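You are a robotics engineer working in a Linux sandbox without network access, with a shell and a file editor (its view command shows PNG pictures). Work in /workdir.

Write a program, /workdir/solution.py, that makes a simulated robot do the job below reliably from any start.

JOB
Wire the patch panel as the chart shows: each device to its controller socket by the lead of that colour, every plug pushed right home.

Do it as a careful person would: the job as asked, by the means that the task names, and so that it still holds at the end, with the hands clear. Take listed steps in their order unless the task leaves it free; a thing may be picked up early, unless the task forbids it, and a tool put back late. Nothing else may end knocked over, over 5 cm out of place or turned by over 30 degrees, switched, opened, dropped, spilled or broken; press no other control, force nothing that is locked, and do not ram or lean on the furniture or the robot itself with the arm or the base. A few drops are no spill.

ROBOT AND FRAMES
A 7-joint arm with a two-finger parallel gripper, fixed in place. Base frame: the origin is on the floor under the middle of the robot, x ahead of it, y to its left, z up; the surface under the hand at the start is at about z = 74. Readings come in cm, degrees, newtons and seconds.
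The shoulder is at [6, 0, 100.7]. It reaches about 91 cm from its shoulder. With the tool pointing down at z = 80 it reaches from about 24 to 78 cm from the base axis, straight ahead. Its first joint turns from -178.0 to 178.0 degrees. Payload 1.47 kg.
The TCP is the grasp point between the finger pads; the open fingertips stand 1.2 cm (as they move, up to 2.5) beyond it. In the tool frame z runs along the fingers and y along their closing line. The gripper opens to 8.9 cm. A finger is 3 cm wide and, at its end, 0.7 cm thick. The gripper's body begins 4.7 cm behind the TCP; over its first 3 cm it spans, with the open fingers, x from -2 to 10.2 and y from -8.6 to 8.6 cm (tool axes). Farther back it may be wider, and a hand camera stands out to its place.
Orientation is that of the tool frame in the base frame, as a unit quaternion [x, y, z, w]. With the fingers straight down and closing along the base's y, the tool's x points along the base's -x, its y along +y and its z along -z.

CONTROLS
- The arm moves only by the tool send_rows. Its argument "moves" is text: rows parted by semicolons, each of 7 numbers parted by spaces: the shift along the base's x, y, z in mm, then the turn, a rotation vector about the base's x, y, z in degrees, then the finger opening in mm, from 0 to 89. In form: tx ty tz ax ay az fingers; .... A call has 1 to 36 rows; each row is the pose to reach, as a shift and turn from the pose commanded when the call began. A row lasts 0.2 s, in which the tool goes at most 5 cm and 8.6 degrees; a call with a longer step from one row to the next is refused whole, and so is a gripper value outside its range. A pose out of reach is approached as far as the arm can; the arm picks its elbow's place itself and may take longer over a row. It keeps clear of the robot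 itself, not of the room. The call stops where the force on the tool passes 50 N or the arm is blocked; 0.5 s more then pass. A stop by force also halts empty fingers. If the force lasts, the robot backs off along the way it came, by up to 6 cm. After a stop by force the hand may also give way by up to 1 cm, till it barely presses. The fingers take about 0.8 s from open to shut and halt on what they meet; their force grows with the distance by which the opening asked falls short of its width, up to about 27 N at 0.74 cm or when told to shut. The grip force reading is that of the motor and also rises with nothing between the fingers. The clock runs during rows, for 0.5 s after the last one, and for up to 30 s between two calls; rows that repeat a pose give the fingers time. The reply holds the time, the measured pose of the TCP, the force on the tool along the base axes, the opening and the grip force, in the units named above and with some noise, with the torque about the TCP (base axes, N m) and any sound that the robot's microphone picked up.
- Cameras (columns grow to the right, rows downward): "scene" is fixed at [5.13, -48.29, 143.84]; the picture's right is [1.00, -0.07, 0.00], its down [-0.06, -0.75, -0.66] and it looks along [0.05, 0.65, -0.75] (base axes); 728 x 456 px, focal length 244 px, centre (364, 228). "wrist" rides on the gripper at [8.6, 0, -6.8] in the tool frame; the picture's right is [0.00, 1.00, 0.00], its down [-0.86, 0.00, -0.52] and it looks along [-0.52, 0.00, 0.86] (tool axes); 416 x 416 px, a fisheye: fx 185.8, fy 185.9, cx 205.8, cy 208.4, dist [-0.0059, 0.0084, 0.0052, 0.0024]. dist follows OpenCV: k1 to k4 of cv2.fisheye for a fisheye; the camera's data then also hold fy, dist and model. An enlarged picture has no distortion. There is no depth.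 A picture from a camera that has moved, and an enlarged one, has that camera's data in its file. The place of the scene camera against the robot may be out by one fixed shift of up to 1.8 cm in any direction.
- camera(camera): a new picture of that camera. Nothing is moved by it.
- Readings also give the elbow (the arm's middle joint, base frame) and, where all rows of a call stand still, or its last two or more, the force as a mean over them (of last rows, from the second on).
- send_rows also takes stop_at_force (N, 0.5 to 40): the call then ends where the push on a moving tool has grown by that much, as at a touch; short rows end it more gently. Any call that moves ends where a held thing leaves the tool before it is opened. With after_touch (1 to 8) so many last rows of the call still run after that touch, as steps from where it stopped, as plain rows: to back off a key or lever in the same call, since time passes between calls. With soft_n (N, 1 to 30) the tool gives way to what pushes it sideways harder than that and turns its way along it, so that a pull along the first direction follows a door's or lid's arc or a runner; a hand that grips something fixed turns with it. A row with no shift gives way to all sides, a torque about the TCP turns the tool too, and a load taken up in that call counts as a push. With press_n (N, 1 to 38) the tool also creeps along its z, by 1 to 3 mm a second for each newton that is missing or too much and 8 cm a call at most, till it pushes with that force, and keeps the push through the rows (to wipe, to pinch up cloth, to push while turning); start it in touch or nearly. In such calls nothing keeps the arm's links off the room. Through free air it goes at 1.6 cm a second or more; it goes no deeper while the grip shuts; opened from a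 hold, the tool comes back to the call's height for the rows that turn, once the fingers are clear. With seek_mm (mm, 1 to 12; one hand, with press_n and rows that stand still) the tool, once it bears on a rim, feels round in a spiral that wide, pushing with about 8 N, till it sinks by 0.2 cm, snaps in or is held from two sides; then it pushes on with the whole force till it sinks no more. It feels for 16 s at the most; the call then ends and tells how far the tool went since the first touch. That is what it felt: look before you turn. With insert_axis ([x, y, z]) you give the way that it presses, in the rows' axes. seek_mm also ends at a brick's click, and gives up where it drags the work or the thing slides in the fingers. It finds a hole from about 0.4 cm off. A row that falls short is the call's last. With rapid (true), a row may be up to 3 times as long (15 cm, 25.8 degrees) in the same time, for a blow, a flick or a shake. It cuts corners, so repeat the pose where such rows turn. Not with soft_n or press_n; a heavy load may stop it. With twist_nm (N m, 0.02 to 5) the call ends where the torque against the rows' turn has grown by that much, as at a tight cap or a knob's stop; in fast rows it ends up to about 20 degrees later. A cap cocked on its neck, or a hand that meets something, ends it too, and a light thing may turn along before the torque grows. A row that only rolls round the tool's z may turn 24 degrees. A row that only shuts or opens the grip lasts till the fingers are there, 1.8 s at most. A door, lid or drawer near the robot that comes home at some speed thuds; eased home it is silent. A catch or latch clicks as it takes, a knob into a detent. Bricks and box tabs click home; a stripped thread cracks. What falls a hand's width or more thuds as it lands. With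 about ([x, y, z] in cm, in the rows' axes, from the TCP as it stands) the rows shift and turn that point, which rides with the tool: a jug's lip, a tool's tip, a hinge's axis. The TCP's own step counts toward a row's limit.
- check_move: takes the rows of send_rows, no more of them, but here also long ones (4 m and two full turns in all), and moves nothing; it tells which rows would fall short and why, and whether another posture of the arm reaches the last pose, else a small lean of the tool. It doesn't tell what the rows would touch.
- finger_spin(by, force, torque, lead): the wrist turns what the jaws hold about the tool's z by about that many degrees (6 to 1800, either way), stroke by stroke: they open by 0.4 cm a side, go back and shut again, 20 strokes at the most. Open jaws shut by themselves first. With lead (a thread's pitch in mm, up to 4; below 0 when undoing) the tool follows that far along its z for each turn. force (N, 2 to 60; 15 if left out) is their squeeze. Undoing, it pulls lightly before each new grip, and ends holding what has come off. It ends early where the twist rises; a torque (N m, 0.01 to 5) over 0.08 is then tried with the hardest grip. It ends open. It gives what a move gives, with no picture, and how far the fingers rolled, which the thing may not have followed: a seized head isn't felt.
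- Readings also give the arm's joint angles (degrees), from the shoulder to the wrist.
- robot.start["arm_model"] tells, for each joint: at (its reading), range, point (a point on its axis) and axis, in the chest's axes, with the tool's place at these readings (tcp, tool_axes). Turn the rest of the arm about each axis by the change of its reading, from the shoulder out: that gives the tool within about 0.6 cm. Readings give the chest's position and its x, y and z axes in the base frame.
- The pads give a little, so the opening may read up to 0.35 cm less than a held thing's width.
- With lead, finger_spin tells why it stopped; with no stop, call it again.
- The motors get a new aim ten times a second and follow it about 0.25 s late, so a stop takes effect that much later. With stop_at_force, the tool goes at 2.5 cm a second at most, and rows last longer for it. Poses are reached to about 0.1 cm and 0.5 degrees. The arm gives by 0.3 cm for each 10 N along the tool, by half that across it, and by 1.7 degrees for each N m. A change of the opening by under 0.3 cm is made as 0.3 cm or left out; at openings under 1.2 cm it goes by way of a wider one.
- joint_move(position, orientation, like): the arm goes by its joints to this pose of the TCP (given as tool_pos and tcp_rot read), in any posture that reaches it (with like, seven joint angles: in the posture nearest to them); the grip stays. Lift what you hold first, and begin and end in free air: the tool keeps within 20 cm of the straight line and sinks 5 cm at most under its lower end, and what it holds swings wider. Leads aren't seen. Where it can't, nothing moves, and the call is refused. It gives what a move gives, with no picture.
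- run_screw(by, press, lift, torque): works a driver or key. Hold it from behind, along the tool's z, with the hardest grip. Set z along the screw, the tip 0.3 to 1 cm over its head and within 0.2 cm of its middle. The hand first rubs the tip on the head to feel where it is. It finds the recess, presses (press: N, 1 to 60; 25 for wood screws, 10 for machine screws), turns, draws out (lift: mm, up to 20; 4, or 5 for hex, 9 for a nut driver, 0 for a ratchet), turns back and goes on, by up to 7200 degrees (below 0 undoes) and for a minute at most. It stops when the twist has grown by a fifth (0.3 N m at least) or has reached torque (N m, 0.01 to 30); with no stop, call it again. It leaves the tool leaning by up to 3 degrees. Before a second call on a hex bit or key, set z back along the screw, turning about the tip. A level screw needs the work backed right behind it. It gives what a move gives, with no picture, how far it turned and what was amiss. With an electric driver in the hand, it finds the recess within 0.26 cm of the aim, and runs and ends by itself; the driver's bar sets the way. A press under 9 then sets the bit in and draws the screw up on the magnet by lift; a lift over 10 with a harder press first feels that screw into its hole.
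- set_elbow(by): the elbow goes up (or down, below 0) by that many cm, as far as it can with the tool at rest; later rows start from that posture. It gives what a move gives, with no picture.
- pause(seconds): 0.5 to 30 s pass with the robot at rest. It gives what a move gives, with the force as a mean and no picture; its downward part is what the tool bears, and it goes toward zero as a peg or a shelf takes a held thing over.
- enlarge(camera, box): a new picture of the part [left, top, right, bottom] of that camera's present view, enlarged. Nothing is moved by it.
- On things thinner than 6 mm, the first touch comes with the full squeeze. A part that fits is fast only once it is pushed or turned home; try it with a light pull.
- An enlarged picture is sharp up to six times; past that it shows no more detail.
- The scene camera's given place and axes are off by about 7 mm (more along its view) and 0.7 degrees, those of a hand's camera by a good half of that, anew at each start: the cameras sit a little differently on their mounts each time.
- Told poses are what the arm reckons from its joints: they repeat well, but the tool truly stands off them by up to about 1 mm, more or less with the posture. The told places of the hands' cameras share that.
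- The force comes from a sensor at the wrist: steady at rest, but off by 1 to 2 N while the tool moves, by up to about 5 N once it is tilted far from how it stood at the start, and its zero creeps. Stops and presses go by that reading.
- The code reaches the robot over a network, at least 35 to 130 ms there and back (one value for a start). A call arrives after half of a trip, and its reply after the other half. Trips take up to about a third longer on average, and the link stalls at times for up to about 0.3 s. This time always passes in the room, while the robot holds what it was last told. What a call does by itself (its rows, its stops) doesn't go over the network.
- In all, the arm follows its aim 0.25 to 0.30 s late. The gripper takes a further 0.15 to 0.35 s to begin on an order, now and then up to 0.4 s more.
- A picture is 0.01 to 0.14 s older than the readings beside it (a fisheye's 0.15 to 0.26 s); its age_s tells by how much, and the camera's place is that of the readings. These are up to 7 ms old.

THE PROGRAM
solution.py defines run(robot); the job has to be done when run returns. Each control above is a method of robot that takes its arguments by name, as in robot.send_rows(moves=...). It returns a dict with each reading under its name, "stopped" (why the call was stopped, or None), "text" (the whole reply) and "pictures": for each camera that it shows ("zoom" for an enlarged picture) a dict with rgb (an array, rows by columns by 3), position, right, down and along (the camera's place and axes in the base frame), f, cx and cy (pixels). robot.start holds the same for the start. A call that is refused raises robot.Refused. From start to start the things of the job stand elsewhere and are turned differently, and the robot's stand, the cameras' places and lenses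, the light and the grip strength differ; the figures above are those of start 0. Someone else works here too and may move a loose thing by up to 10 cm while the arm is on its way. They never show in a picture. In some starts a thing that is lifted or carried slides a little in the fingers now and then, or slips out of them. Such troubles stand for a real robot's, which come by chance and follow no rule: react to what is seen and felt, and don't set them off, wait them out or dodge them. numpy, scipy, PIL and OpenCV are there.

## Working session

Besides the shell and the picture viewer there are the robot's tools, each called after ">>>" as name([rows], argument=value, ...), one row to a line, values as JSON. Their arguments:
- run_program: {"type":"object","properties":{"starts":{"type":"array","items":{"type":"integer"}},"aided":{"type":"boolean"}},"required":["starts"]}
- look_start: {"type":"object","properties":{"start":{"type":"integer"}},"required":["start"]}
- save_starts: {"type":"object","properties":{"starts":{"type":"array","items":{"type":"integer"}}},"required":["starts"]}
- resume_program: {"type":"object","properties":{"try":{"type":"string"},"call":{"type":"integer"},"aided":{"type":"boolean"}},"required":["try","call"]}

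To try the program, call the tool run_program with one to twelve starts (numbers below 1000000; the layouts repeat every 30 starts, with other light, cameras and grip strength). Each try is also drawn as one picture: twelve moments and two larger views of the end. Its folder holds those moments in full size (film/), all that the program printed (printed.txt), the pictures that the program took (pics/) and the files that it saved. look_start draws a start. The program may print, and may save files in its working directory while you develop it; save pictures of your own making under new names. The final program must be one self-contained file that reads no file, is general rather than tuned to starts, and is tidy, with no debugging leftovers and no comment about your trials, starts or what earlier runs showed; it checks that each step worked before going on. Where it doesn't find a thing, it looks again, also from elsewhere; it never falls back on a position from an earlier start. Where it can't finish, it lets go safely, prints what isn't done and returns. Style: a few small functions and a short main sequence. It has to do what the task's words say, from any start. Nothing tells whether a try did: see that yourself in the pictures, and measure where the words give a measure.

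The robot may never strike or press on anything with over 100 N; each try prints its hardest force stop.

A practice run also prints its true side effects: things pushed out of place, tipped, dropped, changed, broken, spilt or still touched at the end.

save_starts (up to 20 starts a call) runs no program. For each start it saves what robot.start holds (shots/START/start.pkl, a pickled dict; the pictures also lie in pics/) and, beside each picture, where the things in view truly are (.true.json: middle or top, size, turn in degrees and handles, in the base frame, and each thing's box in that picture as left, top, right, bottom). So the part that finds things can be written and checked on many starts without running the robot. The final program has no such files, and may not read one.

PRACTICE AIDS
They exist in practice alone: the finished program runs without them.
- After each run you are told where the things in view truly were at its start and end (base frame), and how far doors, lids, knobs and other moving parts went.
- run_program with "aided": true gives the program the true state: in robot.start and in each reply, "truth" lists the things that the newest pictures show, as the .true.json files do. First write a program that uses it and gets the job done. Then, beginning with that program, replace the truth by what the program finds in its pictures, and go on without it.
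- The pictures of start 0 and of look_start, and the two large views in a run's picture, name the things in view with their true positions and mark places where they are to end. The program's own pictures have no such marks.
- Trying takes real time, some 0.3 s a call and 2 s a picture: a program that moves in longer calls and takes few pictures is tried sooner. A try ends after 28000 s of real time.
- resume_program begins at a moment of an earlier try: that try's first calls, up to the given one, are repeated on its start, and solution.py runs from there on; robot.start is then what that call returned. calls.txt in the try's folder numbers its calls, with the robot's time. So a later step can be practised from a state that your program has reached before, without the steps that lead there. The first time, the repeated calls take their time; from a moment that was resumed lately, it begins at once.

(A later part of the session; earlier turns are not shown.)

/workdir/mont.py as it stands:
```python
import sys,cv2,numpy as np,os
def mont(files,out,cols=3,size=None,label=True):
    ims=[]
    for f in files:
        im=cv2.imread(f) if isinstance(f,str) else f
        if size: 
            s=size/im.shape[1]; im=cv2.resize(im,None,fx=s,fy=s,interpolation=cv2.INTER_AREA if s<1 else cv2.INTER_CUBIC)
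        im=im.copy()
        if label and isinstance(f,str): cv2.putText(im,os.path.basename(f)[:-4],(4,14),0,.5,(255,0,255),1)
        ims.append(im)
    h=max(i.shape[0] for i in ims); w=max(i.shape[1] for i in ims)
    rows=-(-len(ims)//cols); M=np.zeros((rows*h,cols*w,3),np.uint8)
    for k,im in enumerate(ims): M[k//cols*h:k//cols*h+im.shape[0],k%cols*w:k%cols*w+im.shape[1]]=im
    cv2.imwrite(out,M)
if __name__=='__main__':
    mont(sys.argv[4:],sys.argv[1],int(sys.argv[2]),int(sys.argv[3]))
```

```bash
cd /workdir && cat src/65_plug_in.py src/70_main.py src/90_debug.py build.sh
```

```text
# ---------------------------------------------------------------- plugging in

# Where to feel for a hole: mostly along the camera's line of sight, in which a picture does not place the pin well.
DABS = np.array([(0, 0), (-0.2, 0), (0.2, 0), (-0.4, 0), (0, 0), (-0.1, -0.17), (-0.1, 0.17), (0.1, 0.17), (0.1, -0.17),
                 (-0.3, -0.17), (-0.3, 0.17), (0.4, 0), (-0.6, 0), (0, 0)])
STRAIGHT = Held(np.array([0.1, 0, 4.1]), along(0) @ hand(0, LEVEL))     # a plug that sits just right in the fingers


def ready(bench, plug, patch):
    """The heading at which the level hand can take a plug just where it lies, or None."""
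    crowded = crowding(patch, plug.centre, plug.heading, RADIUS + 0.35, np.linspace(-2.2, 0.4, 9))
    heading = level_heading(bench.arm, plug.centre, plug.heading) if crowded < 0.08 + 0.02 * bench.setbacks else None
    log('ready', plug, crowded, heading)  #DBG
    return heading


def take_level(bench, plug, heading):
    """Take a lying plug by the rear of its barrel with the level hand; returns how it sits in the fingers, or None."""
    arm, back = bench.arm, 0
    arm.grip(OPEN)
    place, axes = level_pose(plug.centre, heading)
    arm.fly(place + UP * 3.5, axes)
    for _ in range(3):
        plug, patch = find_again(bench, plug, 4.5)
        heading = ready(bench, plug, patch)
        if heading is None or abs(wrap(heading - arm.heading)) > 30:
            break
        place, axes = level_pose(plug.centre - along(heading) * back, heading)
        arm.go(place + UP * 2, axes)
        arm.feel(place - UP * 0.3)
        log('level touch', arm.place - place)  #DBG
        if arm.place[2] < place[2] + 0.2:
            arm.go(at_height(place, arm.place[2] + 0.06), axes)
            arm.grip(0)
            bench.carried = plug.colour, LEVEL
            front = plug.centre + along(heading) * BARREL / 2
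            lying = Held((front - arm.place) @ arm.axes, along(heading) @ arm.axes)
            held = fit_held(bench.look(front, 3, 'held'), arm, lying, tilt=0.42)
            log('held', arm.width, held)  #DBG
            if abs(arm.width - 2 * RADIUS) < 0.1 and held.score > 0.55 and 0.35 < held.standoff < 1.6:
                return held
            back = np.clip(back + 0.55 - held.standoff, 0, 0.4)
            arm.grip(OPEN)
        arm.go(arm.place + UP * 3.5, rest=1)
    return None


def fetch(bench, plug, patch, lay_first):
    """Get a plug into the level hand, laying its lead out anew for as long as it does not lie well."""
    bench.failed_at.append(plug.centre)
    spring = 0
    for attempt in range(4):
        if attempt or lay_first:
            plug, patch, spring = lay_out(bench, plug, spring)
            bench.failed_at[-1] = plug.centre
        heading = ready(bench, plug, patch)
        held = None if heading is None else take_level(bench, plug, heading)
        if held is not None:
            bench.failed_at.pop()
            bench.tail = plug.centre - along(heading) * 30
            return held
    raise Stuck(f"the {plug.colour} plug would not lie well")


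def stand_up(bench, colour, socket, held):
    """Lift the held plug, turn its pin down and bring it over its socket.

    A lead's first plug comes in low from the front, which leaves its mate on the bench.  The second comes
    from high up behind the socket, which lays the slack of the cord there and not under the plug.
    """
    arm, anchor, target = bench.arm, bench.anchor(colour), bench.panel.socket(*socket)
    if anchor is None:
        low = (held.upright(target + offset, np.sign(arm.heading) * 118) for offset in ([-10, 0, 3.5], UP * 1.8))
        stopped = arm.follow([(arm.place + UP * 7, arm.axes), *low], step=3)
    else:
        heading = np.copysign(130, (target - anchor)[1]) * (-1) ** (bench.setbacks // 2)
        behind, leaning = -along(heading), hand(heading, -15)
        lift = [(within_tether(arm.place + UP * 10, anchor), arm.axes),
                arm.leaning(anchor + [-9, 0, 18], 0.4 * (arm.heading + heading), 20)]
        sweep = [(anchor + behind * 12 + UP * 23, hand(0.7 * heading))]
        drop = [(target + behind * 9 + UP * 9 - leaning @ held.tip, leaning), held.upright(target + UP * 5.5, heading)]
        stopped = arm.follow(lift, step=3) or arm.follow(sweep, step=1, stop_at_force=5) or arm.follow(drop, step=3)
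    if stopped or not arm.holding():
        raise Stuck(f"the {colour} plug did not get to its socket")


def look_at_pin(bench, held, target):
    """How the plug sits in the fingers now, as far as that can be seen."""
    seen = fit_held(bench.look(target + UP * 0.7, 3, 'near'), bench.arm, held)
    log('pin', seen)  #DBG
    return seen if seen.score > 0.65 else held


def wipe(bench, held, target, sense):
    """Circle the pin round a socket as widely as there is room, to push away a cord that lies there."""
    arm, angles = bench.arm, np.arange(0, 720, 20)
    place, axes = held.upright(target + UP * 0.15, arm.heading)

    def free(shift):
        return arm.clear(place + shift, axes) and not any(box.holds(target + shift + UP * 2, 1) for box in bench.obstacles)

    rooms = [next((r - 0.3 for r in np.arange(0.9, 4.2, 0.3) if not free(along(sense * a) * r)), 4) for a in angles[:18]]
    radii = np.minimum(np.tile(ndimage.minimum_filter1d(rooms, 3, mode="wrap"), 2), 0.3 + angles / 90)
    log('wipe', radii[18:])  #DBG
    circle = [(place + along(sense * angle) * radius, axes) for angle, radius in zip(angles, radii)]
    arm.follow([(place, axes), *circle, (place, axes)], step=1, stop_at_force=4)
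    arm.go(arm.place + UP * 0.8)


def giving_way(load, rise):
    """A step up or down that also eases the side load."""
    return np.array([*np.clip(0.015 * load[:2], -0.1, 0.1), rise])


def depth_of(arm, held, target):
    return (target - arm.place - arm.axes @ held.tip)[2]


def find_hole(arm, held, target):
    """Set the pin down lightly at the socket, and then round about, till it sinks in; returns whether it did."""
    arm.go(*held.upright(target + UP * max(-depth_of(arm, held, target), 0.3), arm.heading))
    arm.go(*held.upright(target + UP * 0.1, arm.heading), step=0.3, rest=2, stop_at_force=3)
    axes, surface = turn("z", arm.heading)[:, :2], 0.13
    with arm.pressing() as nudge:
        for offset, onward in zip(DABS, np.diff(DABS, axis=0) @ axes.T):
            load = np.zeros(3)
            trace = []  #DBG
            while load[2] < 3 and depth_of(arm, held, target) < 0.6:
                load = nudge(giving_way(load, -0.14))
                trace.append(f'{depth_of(arm, held, target):.2f}:{load[2]:.0f}')  #DBG
            depth = depth_of(arm, held, target)
            log('dab', offset, *trace)  #DBG
            if depth > surface + 0.15:
                # A pin that was off along the pads has swung between them; taking the hand back stands it up again.
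                back = -axes[:, 0] * offset[0] - UP * 0.1
                nudge(back / 2, back)
                return True
            if depth < -0.25:
                break
            surface, eased = max(depth, -0.05), UP * (load[2] / 17 + 0.05)
            nudge(eased + UP * 0.4, eased + UP * 0.4, *[eased + UP * 0.4 + onward] * 2, eased + onward)
    return False


def seat(arm, held, target):
    """Press a plug whose pin is in the hole, and rock it if it binds; returns whether it went right home.

    A plug that goes home is heard to snap, jumps in and sheds its load, all at once.  On a cord it does not.
    """
    load, depth, home = np.zeros(3), depth_of(arm, held, target), False
    trace = []  #DBG
    with arm.pressing() as nudge:
        while depth < 1.7 and load[2] < np.interp(depth, (0.3, 0.6), (9, 18)):
            before, step = (depth, load[2]), giving_way(load, -0.2)
            rocking = [step + along(angle) * 0.2 for angle in range(0, 400, 45)] if load[2] > 14.5 else []
            load, depth = nudge(*rocking, step), depth_of(arm, held, target)
            trace.append(f'{depth:.2f}:{load[2]:.0f}' + '*' * ("snap" in str(arm.reply.get("heard"))) + 'r' * bool(rocking))  #DBG
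            if arm.heard("snap"):
                home = depth > max(before[0] + 0.3, 1.1) and load[2] < before[1] - 1
                nudge(UP * -0.15)
                break
    log('SEAT', home, *trace)  #DBG
    return home


def push_home(arm, held, target):
    """Put the held plug into the socket at `target`; returns whether it went right home, and how it is held now."""
    if not find_hole(arm, held, target):
        return False, held
    if seat(arm, held, target):
        return True, held
    depth = depth_of(arm, held, target)
    if not 0.72 < depth < 1.05:
        return False, held
    log('REGRIP', depth)  #DBG
    arm.grip(2)                 # the socket holds a plug that is half in, and stands it straight
    arm.go(*STRAIGHT.upright(target - UP * depth, arm.heading), step=0.3, rest=1)
    arm.grip(0)
    return arm.holding() and seat(arm, STRAIGHT, target), STRAIGHT


def draw_out(arm, height):
    """Lift the held plug out of a socket, till the hand is at this height."""
    load, pops = np.zeros(3), arm.pops
    with arm.pressing() as nudge:
        for _ in range(12):
            if arm.place[2] < height - 0.6:
                load = nudge(giving_way(load, 0.3))
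    arm.go(at_height(arm.place, height))
    arm.pops = pops


def leave_panel(arm):
    """Let go and back away.  A cord that is caught in a finger's joints comes free as the jaws open wider."""
    start, back = arm.place - arm.axes[:, 2] * 3.5, -along(arm.heading)
    for opening, aside in ((OPEN, 0), (4.2, 0), (4.2, 2.5), (5.5, 0), (OPEN, 5), (4.2, -3)):
        arm.grip(opening)
        clear = start + back * aside
        if not arm.follow([(clear, arm.axes), (at_height(clear, CRUISE), arm.axes)], step=0.5, stop_at_force=3.5):
            break
        log('SNAG', aside, arm.place - start)  #DBG
    arm.grip(OPEN)


def plug_in(bench, colour, socket, held):
    """Put the held plug into its socket and push it home."""
    arm, target = bench.arm, bench.panel.socket(*socket)
    stand_up(bench, colour, socket, held)
    arm.feel(*held.upright(target + UP, arm.heading), force=4)
    for attempt in range(4):
        if attempt and arm.holding():
            wipe(bench, held, target, (-1) ** attempt)
        held = look_at_pin(bench, held, target)
        if not (arm.holding() and 0.15 < held.standoff < 2):
            break
        home, held = push_home(arm, held, target)
        if home:
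            bench.wired[socket] = arm.place, arm.axes
            bench.update()
            return leave_panel(arm)
        bench.look(target + UP, 3.5, 'jam')  #DBG
        draw_out(arm, max(held.upright(target + UP * 0.8, arm.heading)[0][2], arm.place[2]))
    raise Stuck(f"the {colour} plug did not go home")


def unplug(bench, colour, socket):
    """Draw a plug out of its socket and lay its lead out afresh."""
    arm, (place, axes) = bench.arm, bench.wired.pop(socket)
    bench.update()
    arm.grip(OPEN)
    arm.fly(place - axes[:, 2] * 6, axes)
    arm.feel(place, force=5)
    arm.grip(0)
    log('UNPLUG', socket, arm.place - place, arm.width)  #DBG
    if arm.holding():
        bench.carried = colour, LEVEL
        draw_out(arm, place[2] + PIN + 1)
    if not arm.holding():
        raise Stuck(f"the {colour} plug could not be drawn out")
    lay_back(bench)


# ---------------------------------------------------------------- the job

def zones(panel):
    """Places to look at: before the panel, left and right of it, and then farther out."""
    left = panel.origin[1]
    near = [panel.point(-14, 0), (55, (left + 72) / 2), (55, (left - 72) / 2)]
    return [at_height(point, TABLE) for point in (*near, (38, 38), (38, -38), (66, 45), (66, -45))]


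def effort(bench, patches, patch, plug):
    """How unpromising it is to go on with this plug now."""
    crowded = min(crowding(patch, plug.centre + np.outer([0, 0.8, -0.8], plug.axis), plug.heading))
    strange = patch.mean(patch.strange, plug.centre, 0, *[np.linspace(-3, 3, 9)] * 2)
    buried = any(covered(other, plug.colour) for other in patches)
    outer = sum(abs(place - 2.5) - 1 for _, place in bench.chart[plug.colour])      # slack gathers over the inner sockets
    distance = apart(plug.centre, bench.panel.point(-16, 0))
    in_the_way = abs(plug.centre - bench.panel.origin)[1] < 26 and plug.centre[0] < bench.panel.origin[0] - 7
    failed = sum(apart(plug.centre, place) < 2 for place in bench.failed_at)
    log('  effort', plug, crowded, strange, buried, distance, failed)  #DBG
    doubt = 40 * strange + 4.5 * ramp(plug.score, 0.85, 0.6) + 3 * failed
    return doubt + 12 * crowded + 2.5 * buried + outer + distance / 25 - 2 * in_the_way * (plug.score > 0.8)


def in_reach(arm, thing):
    try:
        return bool(pinch_angles(arm, thing))
    except Stuck:
        return False


def choose_plug(bench, colours):
    """The loose plug of these colours that is best to go on with, and its picture; failing that a piece of cord."""
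    anchor, places, patches, seen = bench.anchor(colours[0]), zones(bench.panel), [], []
    if anchor is not None:
        places = [anchor + [-14, np.clip((bench.tail - anchor)[1], -14, 14), 0], *sorted(places[:3], key=lambda p: apart(p, anchor))]
    for place in places:
        patches.append(bench.scan(place))
        seen += [(plug, patches[-1]) for colour in colours for plug in spot_plugs(patches[-1], colour)
                 if anchor is None or apart(plug.centre, anchor) < TETHER + 14]
        if anchor is not None or len(patches) >= 3:
            costs = [effort(bench, patches, patch, plug) for plug, patch in seen]
            for n in np.argsort(costs):
                if costs[n] < (7 if len(patches) < len(places) else 11) and in_reach(bench.arm, seen[n][0]):
                    return seen[n]
    for patch, colour in itertools.product(patches, colours if anchor is None else ()):
        cord = spot_cord(patch, colour, patch.points.mean(axis=(0, 1)), 30)
        if cord and effort(bench, patches, patch, cord) < 11 and in_reach(bench.arm, cord):
            return cord, patch
    return None, None


def wire_one(bench):
    """Put one more plug home: the mate of the last one, or else the first of another lead."""
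    ends = {colour: [s for s in sockets if s in bench.wired] for colour, sockets in bench.chart.items()}
    begun = [colour for colour in ends if len(ends[colour]) == 1][:1]
    plug, patch = choose_plug(bench, begun or [colour for colour in ends if not ends[colour]])
    if begun and (plug is None or bench.setbacks % 4 == 3):
        unplug(bench, begun[0], ends[begun[0]][0])
        raise Stuck(f"the {begun[0]} lead has to be begun again")
    if plug is None:
        raise Stuck("no plug could be found to take")
    socket = next(s for s in bench.chart[plug.colour] if s not in bench.wired)
    log('PLUG', plug, socket)  #DBG
    laid_back = bench.setbacks % 2 and plug.centre[0] < bench.panel.origin[0] - 12 and not isinstance(plug, Cord)
    held = fetch(bench, plug, patch, lay_first=not (begun or laid_back))
    plug_in(bench, plug.colour, socket, held)


def let_go(bench):
    """Put away what the hand still holds, and take the hand up."""
    arm = bench.arm
    with suppress(*TROUBLE):
        if arm.holding():
            lay_back(bench)
    with suppress(*TROUBLE):
        if arm.holding():
            arm.feel(at_height(arm.place, TABLE + 2))
        arm.grip(OPEN)
        if arm.place[2] < TABLE + 10:
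            leave_panel(arm)


def wire_panel(bench):
    """Put the plugs in one by one; after a step that fails, look at the bench afresh and go on from there."""
    for _ in range(60):
        try:
            if bench.finished():
                return
            wire_one(bench)
            bench.setbacks = 0
            bench.laid.clear()
            debug_scene(bench, 'ok')  #DBG
        except TROUBLE as trouble:  #DBG
        #REL except TROUBLE:
            log('STUCK', trouble if isinstance(trouble, Stuck) else __import__("traceback").format_exc())  #DBG
            debug_scene(bench, 'fail')  #DBG
            bench.setbacks += 1
            let_go(bench)
            if bench.setbacks > 15:
                raise
        if bench.arm.reply['clock'] > 3300: break  #DBG
    raise Stuck("too many steps failed")


def run(robot):
    bench = Bench(robot)
    pickle.dump(robot.start, open('start.pkl', 'wb'))  #DBG
    try:
        bench.survey_chart(bench.survey_panel())
        wire_panel(bench)
        print("Every lead is plugged in as the chart shows.")
    except TROUBLE as trouble:
        done = [colour for colour, ends in bench.chart.items() if all(end in bench.wired for end in ends)]
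        print(f"Stopped: {trouble}. Leads not wired: {[colour for colour in COLOURS if colour not in done]}")
    debug_end(bench)  #DBG
    with suppress(*TROUBLE):
        bench.arm.withdraw()
def debug_scene(b,tag):  #DBG
    v=View(b.robot.start['pictures']['scene']); c=b.panel.point(-5,0,2); uv=v.project(c); r=v.focal[0]*32/np.linalg.norm(c-v.origin)  #DBG
    rep=b.robot.enlarge(camera='scene',box=[int(max(0,uv[0]-r)),int(max(0,uv[1]-r*.75)),int(min(728,uv[0]+r)),int(min(456,uv[1]+r*.75))]); b.count+=1  #DBG
    pickle.dump(dict(pic=rep['pictures']['zoom']),open(f'v{b.count:03d}_s{tag}.pkl','wb'))  #DBG
    log('scene',b.count,tag,[t['centre'] for t in rep.get('truth',[]) if t['name']=='plug' and t['centre'][2]>77])  #DBG
def debug_end(b):  #DBG
    for h,p,at in ((-90,30,(0,12,14)),(90,30,(0,-12,14))):  #DBG
        try: b.arm.fly(b.panel.point(*at),hand(h,p)); b.look(b.panel.point(3.5,0,1),16,'end')  #DBG
        except Stuck as e: log('end view',e)  #DBG
#!/bin/bash
# build.sh [rel]
cd /workdir
if [ "$1" = rel ]; then cat src/*.py | grep -v '#DBG$' | sed 's/#REL //' | sed -E "s/, tag=''//; s/, tag\)/)/; s/, '(close|wide|find|cal|chart|held|near|end)'\)/)/" > solution.py
else cat src/*.py > solution.py; fi
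python -m py_compile solution.py && python -m pyflakes solution.py 2>/dev/null | grep -v 'imported but'; wc -l solution.py
```

```bash
cd /workdir && cat src/20_view.py src/30_panel.py src/40_plugs.py src/42_held.py
```

```text
# ---------------------------------------------------------------- pictures

class View:
    """A picture with its camera's geometry; `mount` corrects the camera's told place and axes."""

    def __init__(self, picture, mount=np.zeros(6), fingers=()):
        self.picture, self.fingers = picture, fingers
        self.rgb = np.asarray(picture["rgb"], np.float32)
        told = np.column_stack([picture["right"], picture["down"], picture["along"]])
        self.origin = np.asarray(picture["position"]) + told @ mount[:3]
        self.axes = told @ Rotation.from_rotvec(mount[3:], degrees=True).as_matrix()
        self.focal = np.array([picture["f"], picture.get("fy", picture["f"])])
        self.centre = np.array([picture["cx"], picture["cy"]]) - 0.5

    def project(self, points):
        local = (np.asarray(points, float) - self.origin) @ self.axes
        side, depth = local[..., :2], local[..., 2:]
        if self.picture.get("dist") is None:
            return self.centre + self.focal * side / np.maximum(depth, 1e-3)
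        reach = np.linalg.norm(side, axis=-1, keepdims=True) + 1e-9
        angle = np.arctan2(reach, depth)
        return self.centre + self.focal * side / reach * angle * np.polyval([*self.picture["dist"][::-1], 1], angle ** 2)

    def sample(self, points):
        """The colours seen at a grid of points, NaN outside the picture."""
        return cv2.remap(self.rgb, np.float32(self.project(points)), None, cv2.INTER_LINEAR, borderValue=(np.nan,) * 3)

    def hidden(self, points, boxes):
        return np.any([np.zeros(points.shape[:-1], bool), *(box.hides(self.origin, points) for box in boxes)], axis=0)


def log_grey(rgb):
    return np.log(rgb.mean(axis=-1) + 8)


def chroma(rgb):
    """Log red and log blue against green."""
    logs = np.log(rgb + 8)
    return logs[..., [0, 2]] - logs[..., 1:2]


def blurred(image, size):
    return cv2.GaussianBlur(np.float32(image), (0, 0), size)


def shifted(image, offset):
    return cv2.warpAffine(image, np.float32([[1, 0, -offset[1]], [0, 1, -offset[0]]]), image.shape[::-1])


def disc(width):
    return cv2.getStructuringElement(cv2.MORPH_ELLIPSE, (round(width) | 1,) * 2)


# ---------------------------------------------------------------- the panel

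SOCKETS = list(itertools.product(range(2), range(6)))       # (row, place from the left); row 0 is the controller


@dataclass
class Panel:
    origin: np.ndarray      # the middle of the controller row, on the panel's top
    yaw: float

    def point(self, back, left, up=0.0):
        return self.origin + turn("z", self.yaw) @ [back, left, up]

    def socket(self, row, place):
        return self.point(row * ROW_GAP, (2.5 - place) * PITCH)

    def box(self, low, high):
        return Box(self.origin, turn("z", self.yaw), low, high)

    def boxes(self):
        """The panel's body, the tabs that hold it down, its devices, and the next job's place to the right."""
        return [self.box((PANEL_FRONT, -PANEL_HALF, -PANEL_HEIGHT), (PANEL_BACK, PANEL_HALF, 0)),
                self.box((3.7, -PANEL_HALF - 2.2, -PANEL_HEIGHT), (6.6, PANEL_HALF + 2.2, 0.5 - PANEL_HEIGHT)),
                self.box((10.2, -13.8, 0), (13.8, 13.8, 3.1)),
                self.box((4, -110, -PANEL_HEIGHT), (45, WORK_AREA[0][1] - 1, 24))]


def spot_panel(view, around):
    """The best match for a row of light rings in front of a row of dark ones, or None."""
    step = 0.2
    points = grid(np.array([*around[:2], TABLE + PANEL_HEIGHT]), 32, step)
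    grey = np.nan_to_num(log_grey(view.sample(points)), nan=4.5)
    spots, shade = np.tanh((blurred(grey, 0.5 / step) - blurred(grey, 1 / step)) / 0.15), blurred(grey, 0.6 / step)
    best = (0, None)
    for yaw in range(-45, 46, 1):
        model = Panel(np.zeros(3), yaw)
        score = sum((1 - 2 * row) * shifted(spots, model.socket(row, place) / step) for row, place in SOCKETS)
        for left in np.arange(-2, 3) * PITCH:
            front, back = (shifted(shade, model.point(x, left) / step) for x in (0, ROW_GAP))
            score += np.clip(back - front, -0.6, 0.6)
        if score.max() > best[0]:
            best = (score.max(), Panel(points[np.unravel_index(score.argmax(), score.shape)], yaw))
    return best[1] if best[0] > 7 else None


def find_ring(view, centre, row, slack):
    """The middle of a socket's ring, within `slack` of `centre`, and the share of its rim that shows."""
    step, radius, sign = 0.03, RING, 1 - 2 * row
    grey = log_grey(view.sample(grid(centre, radius + slack + 0.4, step)))
    if np.isnan(grey).mean() > 0.3:
        return centre, 0.0
    grey = blurred(np.where(np.isnan(grey), np.nanmean(grey), grey), 1.5) * sign
    ways = np.array([along(a)[:2] for a in range(0, 360, 6)])
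    middle, edge = (len(grey) - 1) / 2, np.gradient(grey)
    votes = sum(shifted(np.clip(-edge[0] * w[0] - edge[1] * w[1], -0.03, 0.03), w * radius / step) for w in ways)
    votes[np.hypot(*(np.indices(votes.shape) - middle)) > slack / step] = -9
    spot = np.array(np.unravel_index(votes.argmax(), votes.shape), float)
    radii = (radius + np.linspace(-0.2, 0.2, 41)) / step
    profile = ndimage.map_coordinates(grey, spot[:, None, None] + ways.T[:, :, None] * radii, order=1)
    drop = ndimage.gaussian_filter1d(-np.gradient(profile, axis=1), 2, axis=1)
    rim, strong = spot + ways * radii[drop.argmax(axis=1), None], drop.max(axis=1) > 0.004
    misfit = lambda c: (np.linalg.norm(rim - c[:2], axis=1) - c[2]) * strong
    fit = least_squares(misfit, [*spot, radius / step], loss="cauchy", f_scale=0.7)
    return centre + [*(fit.x[:2] - middle) * step, 0], np.mean(strong & (np.abs(fit.fun) < 2))


def fit_panel(pictures, panel, mount):
    """Fit the panel's place and the hand camera's mount to the rings in several pictures; None unless all show."""
    for slack in (1.2, 0.3):
        seen = []
        for picture in pictures:
            view = View(picture, mount)
            rings = {s: find_ring(view, panel.socket(*s), s[0], slack) for s in SOCKETS}
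            seen.append({s: view.project(point) for s, (point, share) in rings.items() if share > 0.7})

        def misfit(x):
            model = Panel(x[:3], x[3])
            errors = [View(picture, x[4:]).project([model.socket(*s) for s in rings]) - list(rings.values())
                      for picture, rings in zip(pictures, seen) if rings]
            return np.concatenate([*(e.ravel() for e in errors), x[4:] * 2, [(x[2] - TABLE - PANEL_HEIGHT) * 50]])

        log('seen', [sum(s in rings for rings in seen) for s in SOCKETS])  #DBG
        if any(sum(socket in rings for rings in seen) < 2 for socket in SOCKETS):
            return None
        fit = least_squares(misfit, [*panel.origin, panel.yaw, *mount], loss="soft_l1")
        panel, mount = Panel(fit.x[:3], fit.x[3]), fit.x[4:]
    log('fit',[len(r) for r in seen],np.sqrt(np.mean(fit.fun**2)).round(2),fit.x.round(2))  #DBG
    return panel, mount


# ---------------------------------------------------------------- leads and plugs

HUES = {"red": (1.1, 0.1), "green": (-0.95, -0.5), "blue": (-0.45, 0.9), "yellow": (0.15, -1.2)}
COLOURS = [*HUES, "white", "black"]


def smooth_mean(values, weights, size):
    overall = np.sum(values * weights) / (np.sum(weights) + 1e-6)
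    return (blurred(values * weights, size) + 0.02 * overall) / (blurred(weights, size) + 0.02)


def narrow(match, step):
    """Drop what is too broad to be a lead."""
    solid = cv2.morphologyEx(np.uint8(match > 0.3), cv2.MORPH_OPEN, disc(3.4 / step))
    return np.float32(match * (1 - cv2.dilate(solid, disc(2.0 / step))))


@dataclass
class Plug:
    centre: np.ndarray      # the middle of the barrel
    axis: np.ndarray        # towards the pin
    colour: str
    score: float = 0.0

    @property
    def heading(self):
        return bearing(self.axis)


class Cord(Plug):
    """A straight piece of a lead's cord."""


class Patch:
    """A flat piece of a view, with how much each of its points looks like each lead."""

    def __init__(self, view, points, bench):
        self.origin, self.points = view.origin, points
        self.step = np.linalg.norm(points[0, 1] - points[0, 0])
        rgb = view.sample(points)
        fingers, fixtures = view.hidden(points, view.fingers), view.hidden(points, bench.obstacles)
        self.seen = ~np.isnan(rgb[..., 0]) & ~fingers
        self.bare = self.seen & ~fixtures & bench.panel.box(*WORK_AREA).holds(points, 0)
        rgb = np.nan_to_num(rgb, nan=100.0)
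        tint, grey = chroma(rgb) - bench.white, log_grey(rgb)
        wood = bench.wood - bench.white
        plain = self.bare & (np.linalg.norm(tint - wood, axis=-1) < 0.08)
        light = grey - smooth_mean(grey, plain, 1.5 / self.step)
        self.match = {}
        for colour, hue in HUES.items():
            way = np.array(hue) - wood
            ahead, aside = (tint - wood) @ unit(way), np.abs((tint - wood) @ unit([-way[1], way[0]]))
            self.match[colour] = ramp(ahead, 0.2, 0.5) * ramp(aside / np.maximum(ahead, 0.1), 0.6, 0.4) * self.seen
        dull = ramp(np.linalg.norm(tint, axis=-1), 0.4, 0.25) * self.bare
        neutral, black = dull * ramp(tint @ wood / (wood @ wood), 0.7, 0.3), np.float32(dull * ramp(light, -0.45, -0.85))
        gloss = cv2.morphologyEx(black, cv2.MORPH_CLOSE, disc(0.8 / self.step))
        halo = ndimage.maximum_filter(self.match["blue"], round(0.6 / self.step))
        self.match["black"] = np.maximum(black, gloss * neutral)
        self.match["white"] = neutral * ramp(light, -0.35, -0.1) * (1 - halo) * (1 - gloss)
        self.match["blue"] *= np.where(self.bare, 1, ramp(tint[..., 1], 0.45, 0.6))
        self.match = {colour: narrow(match, self.step) for colour, match in self.match.items()}
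        self.leads = np.max(list(self.match.values()), axis=0)
        strange = ~(plain | fingers | fixtures) & (self.leads < 0.3)
        self.strange = cv2.morphologyEx(np.float32(strange), cv2.MORPH_OPEN, disc(1.2 / self.step))

    def others(self, colour):
        return np.max([match for name, match in self.match.items() if name != colour], axis=0)

    def at(self, image, points):
        """The values of one of the patch's images at points of its plane."""
        base = self.points[0, 0]
        ways = np.column_stack([self.points[1, 0] - base, self.points[0, 1] - base]) / self.step ** 2
        return ndimage.map_coordinates(image, np.moveaxis((points - base) @ ways, -1, 0), np.float32, order=1)

    def mean(self, image, centres, heading, spans, sides):
        """The mean of an image over a pattern of points, set down at each centre with this heading."""
        offsets = np.array([[a, b, 0] for a in spans for b in sides]) @ turn("z", heading).T
        return self.at(image, centres[..., None, :] + offsets).mean(axis=-1)


def plug_score(patch, colour, centres, heading):
    """How well plugs lying at these centres with this heading explain the patch, 1 at best."""
    mean = lambda spans, sides: patch.mean(patch.match[colour], centres, heading, spans, sides)
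    barrel = mean(np.linspace(-1.15, 1.15, 6), (-0.42, -0.15, 0.15, 0.42))
    flanks = mean(np.linspace(-1.2, 1.2, 5), (-1.05, 1.05))
    nose, shoulders = mean((1.9, 2.3), (-0.45, 0.45)), mean((-2.0, -2.4), (-0.65, 0.65))
    cord, beyond = mean((-1.8, -2.2, -2.7, -3.1), (0,)), mean((3.0, 3.4), (0,))
    return 0.8 * barrel + 0.2 * cord - 0.5 * flanks - 0.2 * nose - 0.1 * shoulders - 0.1 * beyond


def spot_plugs(patch, colour):
    """The plugs of one colour that lie on the bare bench, best first."""
    thick = blurred(patch.match[colour] * patch.bare, 0.45 / patch.step)
    peaks = np.argwhere((thick == ndimage.maximum_filter(thick, round(1.2 / patch.step))) & (thick > 0.5))
    found = []
    for peak in sorted(map(tuple, peaks), key=lambda p: -thick[p])[:8]:
        centres = grid(patch.points[peak], 1.2, 0.2).reshape(-1, 3)
        scores = np.array([plug_score(patch, colour, centres, heading) for heading in range(0, 360, 10)])
        heading, spot = np.unravel_index(scores.argmax(), scores.shape)
        found.append(Plug(centres[spot], along(10 * heading), colour, scores.max()))
    plugs = []
    for plug in sorted(found, key=lambda p: -p.score):
        if plug.score > 0.55 and all(apart(plug.centre, other.centre) > 1.25 for other in plugs):
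            plugs.append(plug)
    return plugs


def outline(plug, origin, points):
    """How far outside the plug's barrel and sleeve the rays from `origin` through `points` pass."""
    rays = points - origin
    rays = rays / np.linalg.norm(rays, axis=-1, keepdims=True)
    cos, offset = rays @ plug.axis, origin - plug.centre
    sin = np.sqrt(np.maximum(1 - cos ** 2, 1e-4))
    side = np.abs(np.cross(rays, plug.axis) @ offset) / sin
    lengthwise = (offset @ plug.axis - cos * (rays @ offset)) / sin ** 2

    def cylinder(middle, length, radius):
        bulge = np.sqrt(np.maximum(radius ** 2 - side ** 2, 0)) * np.abs(cos)
        return np.maximum(side - radius, (np.abs(lengthwise - middle) - length / 2) * sin - bulge)

    return np.minimum(cylinder(0, BARREL, RADIUS), cylinder(-(BARREL + SLEEVE) / 2, SLEEVE, 0.3))


def fit_plug(plug, patch):
    """Refine a lying plug's place and heading on a close view."""
    near = (patch.seen if plug.colour in HUES else patch.bare) & (outline(plug, patch.origin, patch.points) < 0.8)
    points, match = patch.points[near], patch.match[plug.colour][near]
    if len(points) < 200:
        raise Stuck(f"the {plug.colour} plug is hidden")
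    model = lambda x: Plug(plug.centre + [*x[:2], 0], along(plug.heading + 20 * x[2]), plug.colour)
    misfit = lambda x, blur: ramp(outline(model(x), patch.origin, points), blur, -blur) - match
    x = np.zeros(3)
    for blur in (0.3, 0.08):
        x = least_squares(misfit, x, args=(blur,), loss="soft_l1", f_scale=0.3, max_nfev=25).x
    fitted = model(x)
    gaps = outline(fitted, patch.origin, points)
    fitted.score = match[gaps < -0.08].sum() / max(np.sum(gaps < -0.08), 1) - match[gaps > 0.15].mean()
    return fitted


def crowding(patch, centres, heading, inner=RADIUS + 0.3, spans=np.linspace(-1.5, 1.5, 9)):
    """The share of the fingers' landing places, on both sides of these centres, that leads cover."""
    sides = np.linspace(inner, inner + 1.1, 5)
    return patch.mean(patch.leads, centres, heading, spans, [*sides, *-sides])


def covered(patch, colour):
    """Whether another lead lies across this one, and so cuts its picture in pieces."""
    own = cv2.morphologyEx(np.uint8(patch.match[colour] > 0.3), cv2.MORPH_CLOSE, disc(0.3 / patch.step))
    pieces, count = ndimage.label(own, np.ones((3, 3)))
    big = [n for n in range(1, count + 1) if np.sum(pieces == n) * patch.step ** 2 > 0.9]
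    bridges = cv2.dilate(np.uint8(patch.others(colour) > 0.3), disc(0.5 / patch.step))
    joined, _ = ndimage.label(own | bridges & cv2.dilate(own, disc(1.8 / patch.step)), np.ones((3, 3)))
    return len({joined[pieces == n][0] for n in big}) < len(big)


def spot_cord(patch, colour, around, radius):
    """A straight piece of a lead's cord with room for the fingers on both sides, or None."""
    line = blurred(patch.match[colour], 0.12 / patch.step) * patch.bare
    centres = patch.points[(line > 0.5) & (np.linalg.norm(patch.points - around, axis=-1) < radius)]
    centres, best = centres[::len(centres) // 600 + 1], None
    for heading in range(0, 180, 10) if len(centres) else ():
        scores = (patch.mean(line, centres, heading, np.linspace(-1.6, 1.6, 7), (0,)) - 4 * crowding(patch, centres, heading, 0.6)
                  - 2 * patch.mean(1.0 - patch.bare, centres, heading, (-2, 0, 2), (-2.5, 2.5)))
        if scores.max() > (best.score if best else 0.4):
            best = Cord(centres[scores.argmax()], along(heading), colour, scores.max())
    return best


# ---------------------------------------------------------------- the plug in the hand

PIN_OUTLINE = (0.55, 0.18), (0.85, 0.18), (1.15, 0.18), (1.26, 0.155), (1.34, 0.12)      # its radius along its length


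@dataclass
class Held:
    """How a plug sits in the fingers, in the tool frame."""
    front: np.ndarray       # the middle of the barrel's front face
    axis: np.ndarray
    score: float = 0.0

    @property
    def tip(self):
        return self.front + self.axis * PIN

    @property
    def standoff(self):
        """How far the barrel stands out beyond the fingers."""
        return min((self.front - [x, 0, FINGER_TIP]) @ self.axis for x in (-FINGER_HALF, FINGER_HALF))

    def upright(self, point, heading):
        """The hand's pose in which the plug stands upright with its tip at `point`."""
        axes = hand(heading, LEVEL - 90)
        axes = Rotation.from_rotvec(np.cross(axes @ self.axis, -UP)).as_matrix() @ axes
        return point - axes @ self.tip, axes

    def __str__(self):  #DBG
        a = hand(0, LEVEL) @ self.axis; return f'<off{self.standoff:.2f} y{self.tip[1]:.2f} p{-np.degrees(np.arcsin(a[2])):.0f} w{np.degrees(np.arcsin(a[1])):.0f} sc{self.score:.2f}>'  #DBG


def edge_strength(view, fronts, axes):
    """How clearly the barrel's front rim and the pin's outline show, for each of many poses of a plug."""
    sight = unit(fronts - view.origin)
    side = unit(np.cross(sight, axes))
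    near, onward = np.cross(side, axes), np.cross(side, sight)
    arc = lambda count: (np.cos(a) * near + np.sin(a) * side for a in np.linspace(-0.9, 0.9, count))
    edges = [*((fronts + way * RADIUS, onward) for way in arc(8)), *((fronts + axes * PIN + way * 0.1, onward) for way in arc(5)),
             *((fronts + axes * s + side * r * sign, side) for s, r in PIN_OUTLINE for sign in (-1, 1))]
    points, normals = (np.stack(column, axis=1) for column in zip(*edges))
    inner, outer = (np.log(view.sample(points + normals * offset) + 12) for offset in (-0.025, 0.025))
    return np.tanh(np.linalg.norm(np.nan_to_num(outer - inner), axis=-1) / 0.35).mean(axis=-1)


def fit_held(view, arm, held, tilt=0.0):
    """Fit a held plug to a picture: how far it has slid and swerved, and how it dips, by up to `tilt` radians.

    It dips as it lay on the bench: a plug that points up rests on the rear of its barrel.
    """
    best, sideways = np.zeros(4), np.array([0, 1, 0])
    down = np.cross(held.axis, sideways)
    for spans, counts in (((0.6, 0.35, 0.15, tilt), (25, 15, 7, 11)), ((0.04, 0.04, 0.04, tilt / 8), (7,) * 4)):
        x = best + np.array(list(itertools.product(*(np.unique(np.linspace(-s, s, n)) for s, n in zip(spans, counts)))))
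        fronts = held.front + x[:, :1] * held.axis + x[:, 1:2] * sideways + np.minimum(x[:, 3:], 0) * BARREL * down
        axes = unit(held.axis + x[:, 2:3] * sideways + x[:, 3:] * down)
        scores = edge_strength(view, arm.place + fronts @ arm.axes.T, axes @ arm.axes.T)
        n = np.argmax(scores - np.abs(x) @ [0.2, 0.3, 0.5, 0.2])
        best = x[n]
    return Held(fronts[n], axes[n], scores[n])
```

```bash
cd /workdir && cat tr.sh lg.sh mkexp.py exp_pop.py t_mate.py t_stat.py; ./tr.sh 026 | cut -c1-200
```

```text
#!/bin/bash
# tr.sh RUNPREFIX : troubles only
for d in runs/$1*; do r=$(basename $d); echo "== $r $(grep '^   \.' $d/log.txt | tail -1 | awk '{print int($2)}')s seats $(grep -c 'SEAT True' $d/log.txt) fails $(grep -c 'SEAT False' $d/log.txt) dabs $(grep -c '^dab' $d/log.txt) wipes $(grep -c '^wipe' $d/log.txt) lays $(grep -c '^pinch \[' $d/log.txt) $(cat $d/printed.txt | tail -1 | cut -c1-60)"; ./lg.sh $r | awk '/PLUG </&&!/UNPLUG/{pl=$4" "$(NF-1)$NF} /STUCK|SNAG|SHORT|REFUSED|UNPLUG|REGRIP|INSPECT|FELT/{print pl, substr($0,1,90)}'; done
#!/bin/bash
# lg.sh run : condensed log with clock
awk '/^   \./{t=$2; next} /^  pic/{p=$2; next} /^  effort/{next} /^again/{next} /^(scene|fit|colours|chart|level touch|pinch touch|first touch)/{next} {sub(/stopped in row.*/,""); gsub(/ 74.65/,""); gsub(/  +/," "); gsub(/0000000+[0-9]*|9999999+[0-9]*/,""); printf "%s p%s %s\n", int(t), p, substr($0,1,110)}' runs/$1/log.txt
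# mkexp.py RUN PIC exp.py : solution.py = src + restore() from that picture's state + experiment
import sys,glob,pickle,base64,re,zlib,numpy as np
run,n,exp=sys.argv[1:4]
f=glob.glob(f'runs/{run}/v{int(n):03d}_*.pkl')[0]; d=pickle.load(open(f,'rb')); d.pop('truth',None)
lay=int(run.split('start')[1])%30; st=pickle.load(open(f'shots/{lay}/start.pkl','rb'))
if int(run.split('start')[1])>=30: st=pickle.load(open(f'runs/{run}/start.pkl','rb'))
st={k:v for k,v in st.items() if k not in('truth',)}
for p in st['pictures'].values(): p['rgb']=np.zeros_like(p['rgb'])
d['pic']=None
blob=base64.b64encode(zlib.compress(pickle.dumps((st,d)))).decode()
src=''.join(open(f).read() for f in sorted(glob.glob('src/*.py')))
src+=f'''
def restore(robot):
    import base64,zlib
    st,d=pickle.loads(zlib.decompress(base64.b64decode("{blob}")))
    class R:
        start=st
        def __getattr__(s,k): return getattr(robot,k)
    b=Bench(R()); b.mount=d['mount']; b.panel=Panel(*d['panel']); b.white=d['white']; b.wood=d['wood']; b.wired=dict.fromkeys(d['wired'])
    b.chart={{'red':((0,1),(1,0)),'black':((0,2),(1,1)),'yellow':((0,0),(1,2)),'green':((0,5),(1,3)),'blue':((0,3),(1,4)),'white':((0,4),(1,5))}}
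    b.update(*[Box(**x) for x in d["boxes"][:5]])
    b.arm.note(robot.send_rows(moves='0 0 0 0 0 0 %.1f'%(0 if robot.start['gripper_force']>15 else 10*robot.start['gripper_width'])) if 'tool_pos' not in robot.start else robot.start)
    b.arm.opening=0 if b.arm.reply['gripper_force']>15 else OPEN
    b.held=d['centre']; return b
'''
open('solution.py','w').write(src+open(exp).read()); compile(open('solution.py').read(),'s','exec')
print('clock',d['clock']); print([l for l in open(f'runs/{run}/calls.txt') if abs(float(l.split()[1])-d['clock'])<0.3])
def run(robot):
    b=restore(robot); arm=b.arm
    b.wired[(1,4)]=None
    for s in b.wired: b.wired[s]=STRAIGHT.upright(b.panel.socket(*s)-UP*PIN,118 if s[1]<3 else -118)
    b.update(); b.tail=np.array([35.,0,75]); b.carried='blue',LEVEL
    arm.pops=2; arm.grip(OPEN); arm.rise()
    try: wire_panel(b)
    except TROUBLE as e: print('stopped',e)
    print(sorted(b.wired)); debug_end(b); arm.withdraw()
import glob,re,sys,pickle,numpy as np
rows=[]
for r in sorted(sum((glob.glob(f'runs/{p}_*') for p in sys.argv[1:]),[])):
    f=sorted(glob.glob(r+'/v*_wide.pkl'))
    if not f: continue
    o=pickle.load(open(f[0],'rb'))['panel'][0]; src=None; st=0
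    for l in open(r+'/log.txt'):
        m=re.match(r'PLUG <(\w+) \[\s*(\S+)\s+(\S+).*\] (\S+) (\S+)> \((\d), (\d)\)',l)
        if st==1 and (m or l.startswith('UNPLUG')):
            x,y,sc=(float(m[2]),float(m[3]),float(m[5])) if m else (np.nan,np.nan,0)
            rows.append((r[5:8],src[0],src[1]-o[0],src[2]-o[1],side,nl,o[0]-4.9-x if sc>.7 else 0,y-o[1],o[0])); st=0
        if m: src=(m[1],float(m[2]),float(m[3]),int(m[6])); nl=0
        if l.startswith('place'): side=np.sign(float(l.split(']')[1].split()[0])); nl+=1
        if l.startswith('SEAT True') and src[3]==0: st=1
import collections
g=collections.defaultdict(list)
for t,c,sx,sy,side,nl,d,y,ox in rows:
    g[(t=='026','relaid' if nl!=1 else 'front' if sx<-9 and abs(sy)<22 else 'same side' if sy*side<0 else 'crossing')].append(d)
    g[(t=='026',c)].append(d)
for k in sorted(g): print(k,len(g[k]),np.percentile(g[k],[0,10,25,50,75,100]).round(0),sum(np.array(g[k])<4))
import glob,re,sys,collections,numpy as np
rec=[]
for r in sorted(sum((glob.glob(f'runs/{p}_*') for p in sys.argv[1:]),[])):
    wired=set(); cur=None; tries=collections.Counter(); order=[]
    for l in open(r+'/log.txt'):
        m=re.match(r'PLUG <(\w+).*\((\d), (\d)\)',l)
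        if m: cur=(m[1],int(m[2]),int(m[3]))
        if l.startswith('pin <'): tries[cur]+=1
        if l.startswith('SEAT True'):
            if cur not in wired: rec.append((r,cur,len({c for c,a,b in wired if a==1}),tries[cur]))
            wired.add(cur)
            if cur[1]==1: order.append(cur[0][:3]+f'{tries[(cur[0],0,[b for c,a,b in wired if c==cur[0] and a==0][0])]}/{tries[cur]}')
    for c in tries:
        if c not in wired: rec.append((r,c,len({c for c,a,b in wired if a==1}),tries[c]))
    print(r[5:],' '.join(order))
for name,key in (('row,k',lambda x:(x[1][1],x[2])),('socket',lambda x:x[1][1:])):
    g=collections.defaultdict(list)
    for x in rec: g[key(x)].append(x[3])
    print(name,' | '.join(f'{k}: {sum(t>1 for t in v)}/{sum(t>4 for t in v)}/{len(v)}' for k,v in sorted(g.items())))
== 026_start60 3398s seats 11 fails 25 dabs 93 wipes 19 lays 11 Stopped: too many steps failed. Leads not wired: ['blue', 'y
<white (0,4) 436 p42 UNPLUG (0, 4) [-0.02 -0.04 0. ] 1.27
<white (0,4) 503 p42 STUCK the white lead has to be begun again
<blue (1,4) 1508 p111 STUCK the blue plug did not go home
<blue (1,4) 1789 p124 STUCK the blue plug did not go home
<blue (1,4) 2099 p136 STUCK the blue plug did not go home
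<blue (1,4) 2154 p138 UNPLUG (0, 3) [-0.2 0.5 1.17] 0.6
<blue (1,4) 2216 p138 STUCK the blue lead has to be begun again
<blue (0,3) 2288 p145 STUCK the blue lead is not where it was
<blue (1,4) 2580 p167 REGRIP 0.85
<blue (1,4) 2676 p171 REGRIP 0.87
<blue (1,4) 2754 p174 STUCK the blue plug did not go home
<blue (1,4) 2990 p185 STUCK the blue plug did not go home
<blue (1,4) 3259 p197 STUCK the blue plug did not go home
<blue (1,4) 3313 p199 UNPLUG (0, 3) [0.03 0.04 0.05] 1.27
<blue (1,4) 3378 p199 STUCK the blue lead has to be begun again
== 026_start61 2106s seats 15 fails 1 dabs 26 wipes 0 lays 12 Every lead is plugged in as the chart shows.
<white (1,5) 1048 p87 STUCK the white lead is not where it was
<white (1,5) 1066 p90 STUCK the white lead is not where it was
<white (1,5) 1078 p93 STUCK the white lead is not where it was
<white (1,5) 1096 p95 UNPLUG (0, 4) [-0.03 0. -0.03] 1.29
<white (1,5) 1163 p95 STUCK the white lead has to be begun again
<black (0,2) 1599 p131 UNPLUG (0, 2) [-0.04 -0.04 0.03] 1.29
<black (0,2) 1664 p131 STUCK the black lead has to be begun again
<black (1,1) 1754 p145 STUCK the black lead is not where it was
<black (1,1) 1790 p150 UNPLUG (0, 2) [ 0.04 -0.05 0.07] 1.29
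<black (1,1) 1855 p150 STUCK the black lead has to be begun again
<black (0,2) 1974 p160 REGRIP 0.82
== 026_start62 1675s seats 13 fails 2 dabs 20 wipes 2 lays 11 Every lead is plugged in as the chart shows.
<white (0,4) 613 p59 UNPLUG (0, 4) [0. 0. 0.09] 1.28
<white (0,4) 678 p59 STUCK the white lead has to be begun again
== 026_start63 1346s seats 12 fails 0 dabs 17 wipes 0 lays 8 Every lead is plugged in as the chart shows.
== 026_start64 1351s seats 12 fails 0 dabs 32 wipes 0 lays 7 Every lead is plugged in as the chart shows.
== 026_start67 1471s seats 12 fails 3 dabs 17 wipes 3 lays 7 Every lead is plugged in as the chart shows.
== 026_start68 1726s seats 12 fails 3 dabs 60 wipes 2 lays 8 Every lead is plugged in as the chart shows.
<black (0,2) 1026 p68 REGRIP 1.04
<red (1,0) 1663 p108 REGRIP 0.96
== 026_start70 1910s seats 12 fails 8 dabs 39 wipes 7 lays 8 Every lead is plugged in as the chart shows.
<blue (1,4) 1153 p80 STUCK the blue plug did not go home
== 026_start71 3485s seats 10 fails 26 dabs 55 wipes 17 lays 16 Stopped: too many steps failed. Leads not wired: ['black']
<yellow (0,0) 195 p20 STUCK the yellow plug did not go home
<yellow (0,0) 615 p48 REGRIP 0.91
<black (0,2) 1675 p123 STUCK the black plug did not go home
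<black (0,2) 1878 p133 REGRIP 0.73
<black (0,2) 2025 p137 REGRIP 0.99
<black (0,2) 2130 p140 STUCK the black plug did not go home
<black (0,2) 2541 p159 REGRIP 0.8
<black (0,2) 2578 p160 STUCK the black plug did not go home
<black (0,2) 2828 p173 STUCK the black plug did not go home
<black (0,2) 3110 p187 REGRIP 0.82
<black (0,2) 3177 p189 REGRIP 1.03
<black (0,2) 3200 p190 STUCK the black plug did not go home
<black (0,2) 3406 p202 STUCK the black plug did not go home
== 026_start72 3251s seats 11 fails 13 dabs 82 wipes 10 lays 14 Stopped: the white lead caught on something or slipped from 
<black (0,2) 975 p71 STUCK the black plug did not go home
<black (0,2) 1206 p82 REGRIP 0.88
<black (0,2) 1286 p85 STUCK the black plug did not go home
<black (0,2) 1645 p103 STUCK the black plug did not go home
<green (1,3) 2386 p146 STUCK the green plug did not go home
<white (1,5) 2658 p164 STUCK the white lead is not where it was
<white (1,5) 2670 p167 STUCK the white lead is not where it was
<white (1,5) 2689 p170 STUCK the white lead is not where it was
<white (1,5) 2705 p172 UNPLUG (0, 4) [-0.5 -0.87 1.96] 0.0
<white (1,5) 2705 p172 STUCK the white plug could not be drawn out
<white (0,4) 2737 p178 STUCK the white lead is not where it was
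<white (0,4) 2766 p183 STUCK the white lead is out of reach
<white (0,4) 2787 p188 STUCK the white lead is not where it was
<white (0,4) 2818 p194 STUCK the white lead is out of reach
<white (0,4) 2862 p203 STUCK the white lead is out of reach
<white (0,4) 2903 p212 STUCK the white lead is not where it was
<white (0,4) 2948 p221 STUCK the white lead is out of reach
<white (0,4) 2987 p230 STUCK the white lead is not where it was
<white (0,4) 3038 p240 STUCK the white lead is not where it was
<white (0,4) 3090 p249 STUCK the white lead is out of reach
<white (0,4) 3152 p259 STUCK the white lead caught on something or slipped from the hand
<white (0,4) 3227 p265 STUCK the white lead caught on something or slipped from the hand
== 026_start73 1921s seats 12 fails 8 dabs 56 wipes 6 lays 7 Every lead is plugged in as the chart shows.
<blue (1,4) 438 p37 STUCK the blue lead caught on something or slipped from the hand
<red (0,1) 851 p61 STUCK the red plug did not go home
<red (0,1) 972 p68 REGRIP 1.01
<green (1,3) 1358 p92 STUCK the green plug did not go home
== 026_start78 1620s seats 12 fails 3 dabs 41 wipes 4 lays 8 Every lead is plugged in as the chart shows.
```

```bash
cd /workdir && cat show2.py; ls runs/026_start60 | grep -E 'v1(0|1)' | tr '\n' ' '; echo; ls runs/026_start71 | grep -E 'v1(1|2)' | tr '\n' ' '
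```

```text
import sys,glob,pickle,os,cv2,numpy as np
from mont import mont
# show2.py cols size RUN:n,n RUN:n ...
ims=[]
for a in sys.argv[3:]:
    r,ns=a.split(':')
    for n in ns.split(','):
        f=glob.glob(f'runs/{r}/v{int(n):03d}_*.pkl')[0]
        im=pickle.load(open(f,'rb'))['pic']['rgb'][...,::-1].copy(); cv2.putText(im,f"{r.split('start')[1]}/{n} {os.path.basename(f)[5:-4]}",(4,24),0,.9,(255,0,255),2); ims.append(im)
mont(ims,'v/m.jpg',int(sys.argv[1]),int(sys.argv[2]))
v100_sok.pkl v101_wide.pkl v102_close.pkl v103_held.pkl v104_near.pkl v105_jam.pkl v106_near.pkl v107_jam.pkl v108_near.pkl v109_jam.pkl v110_near.pkl v111_jam.pkl v112_sfail.pkl v113_wide.pkl v114_wide.pkl v115_close.pkl v116_held.pkl v117_near.pkl v118_jam.pkl v119_near.pkl 
v110_wide.pkl v111_wide.pkl v112_close.pkl v113_close.pkl v114_close.pkl v115_close.pkl v116_held.pkl v117_near.pkl v118_jam.pkl v119_near.pkl v120_jam.pkl v121_near.pkl v122_jam.pkl v123_near.pkl v124_sfail.pkl v125_wide.pkl v126_wide.pkl v127_wide.pkl v128_close.pkl v129_close.pkl 
```

```bash
cd /workdir && python show2.py 4 440 026_start60:100,104,107,111,112,117,124 026_start71:117,120,123,124,140
```

```text
(no output)
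```

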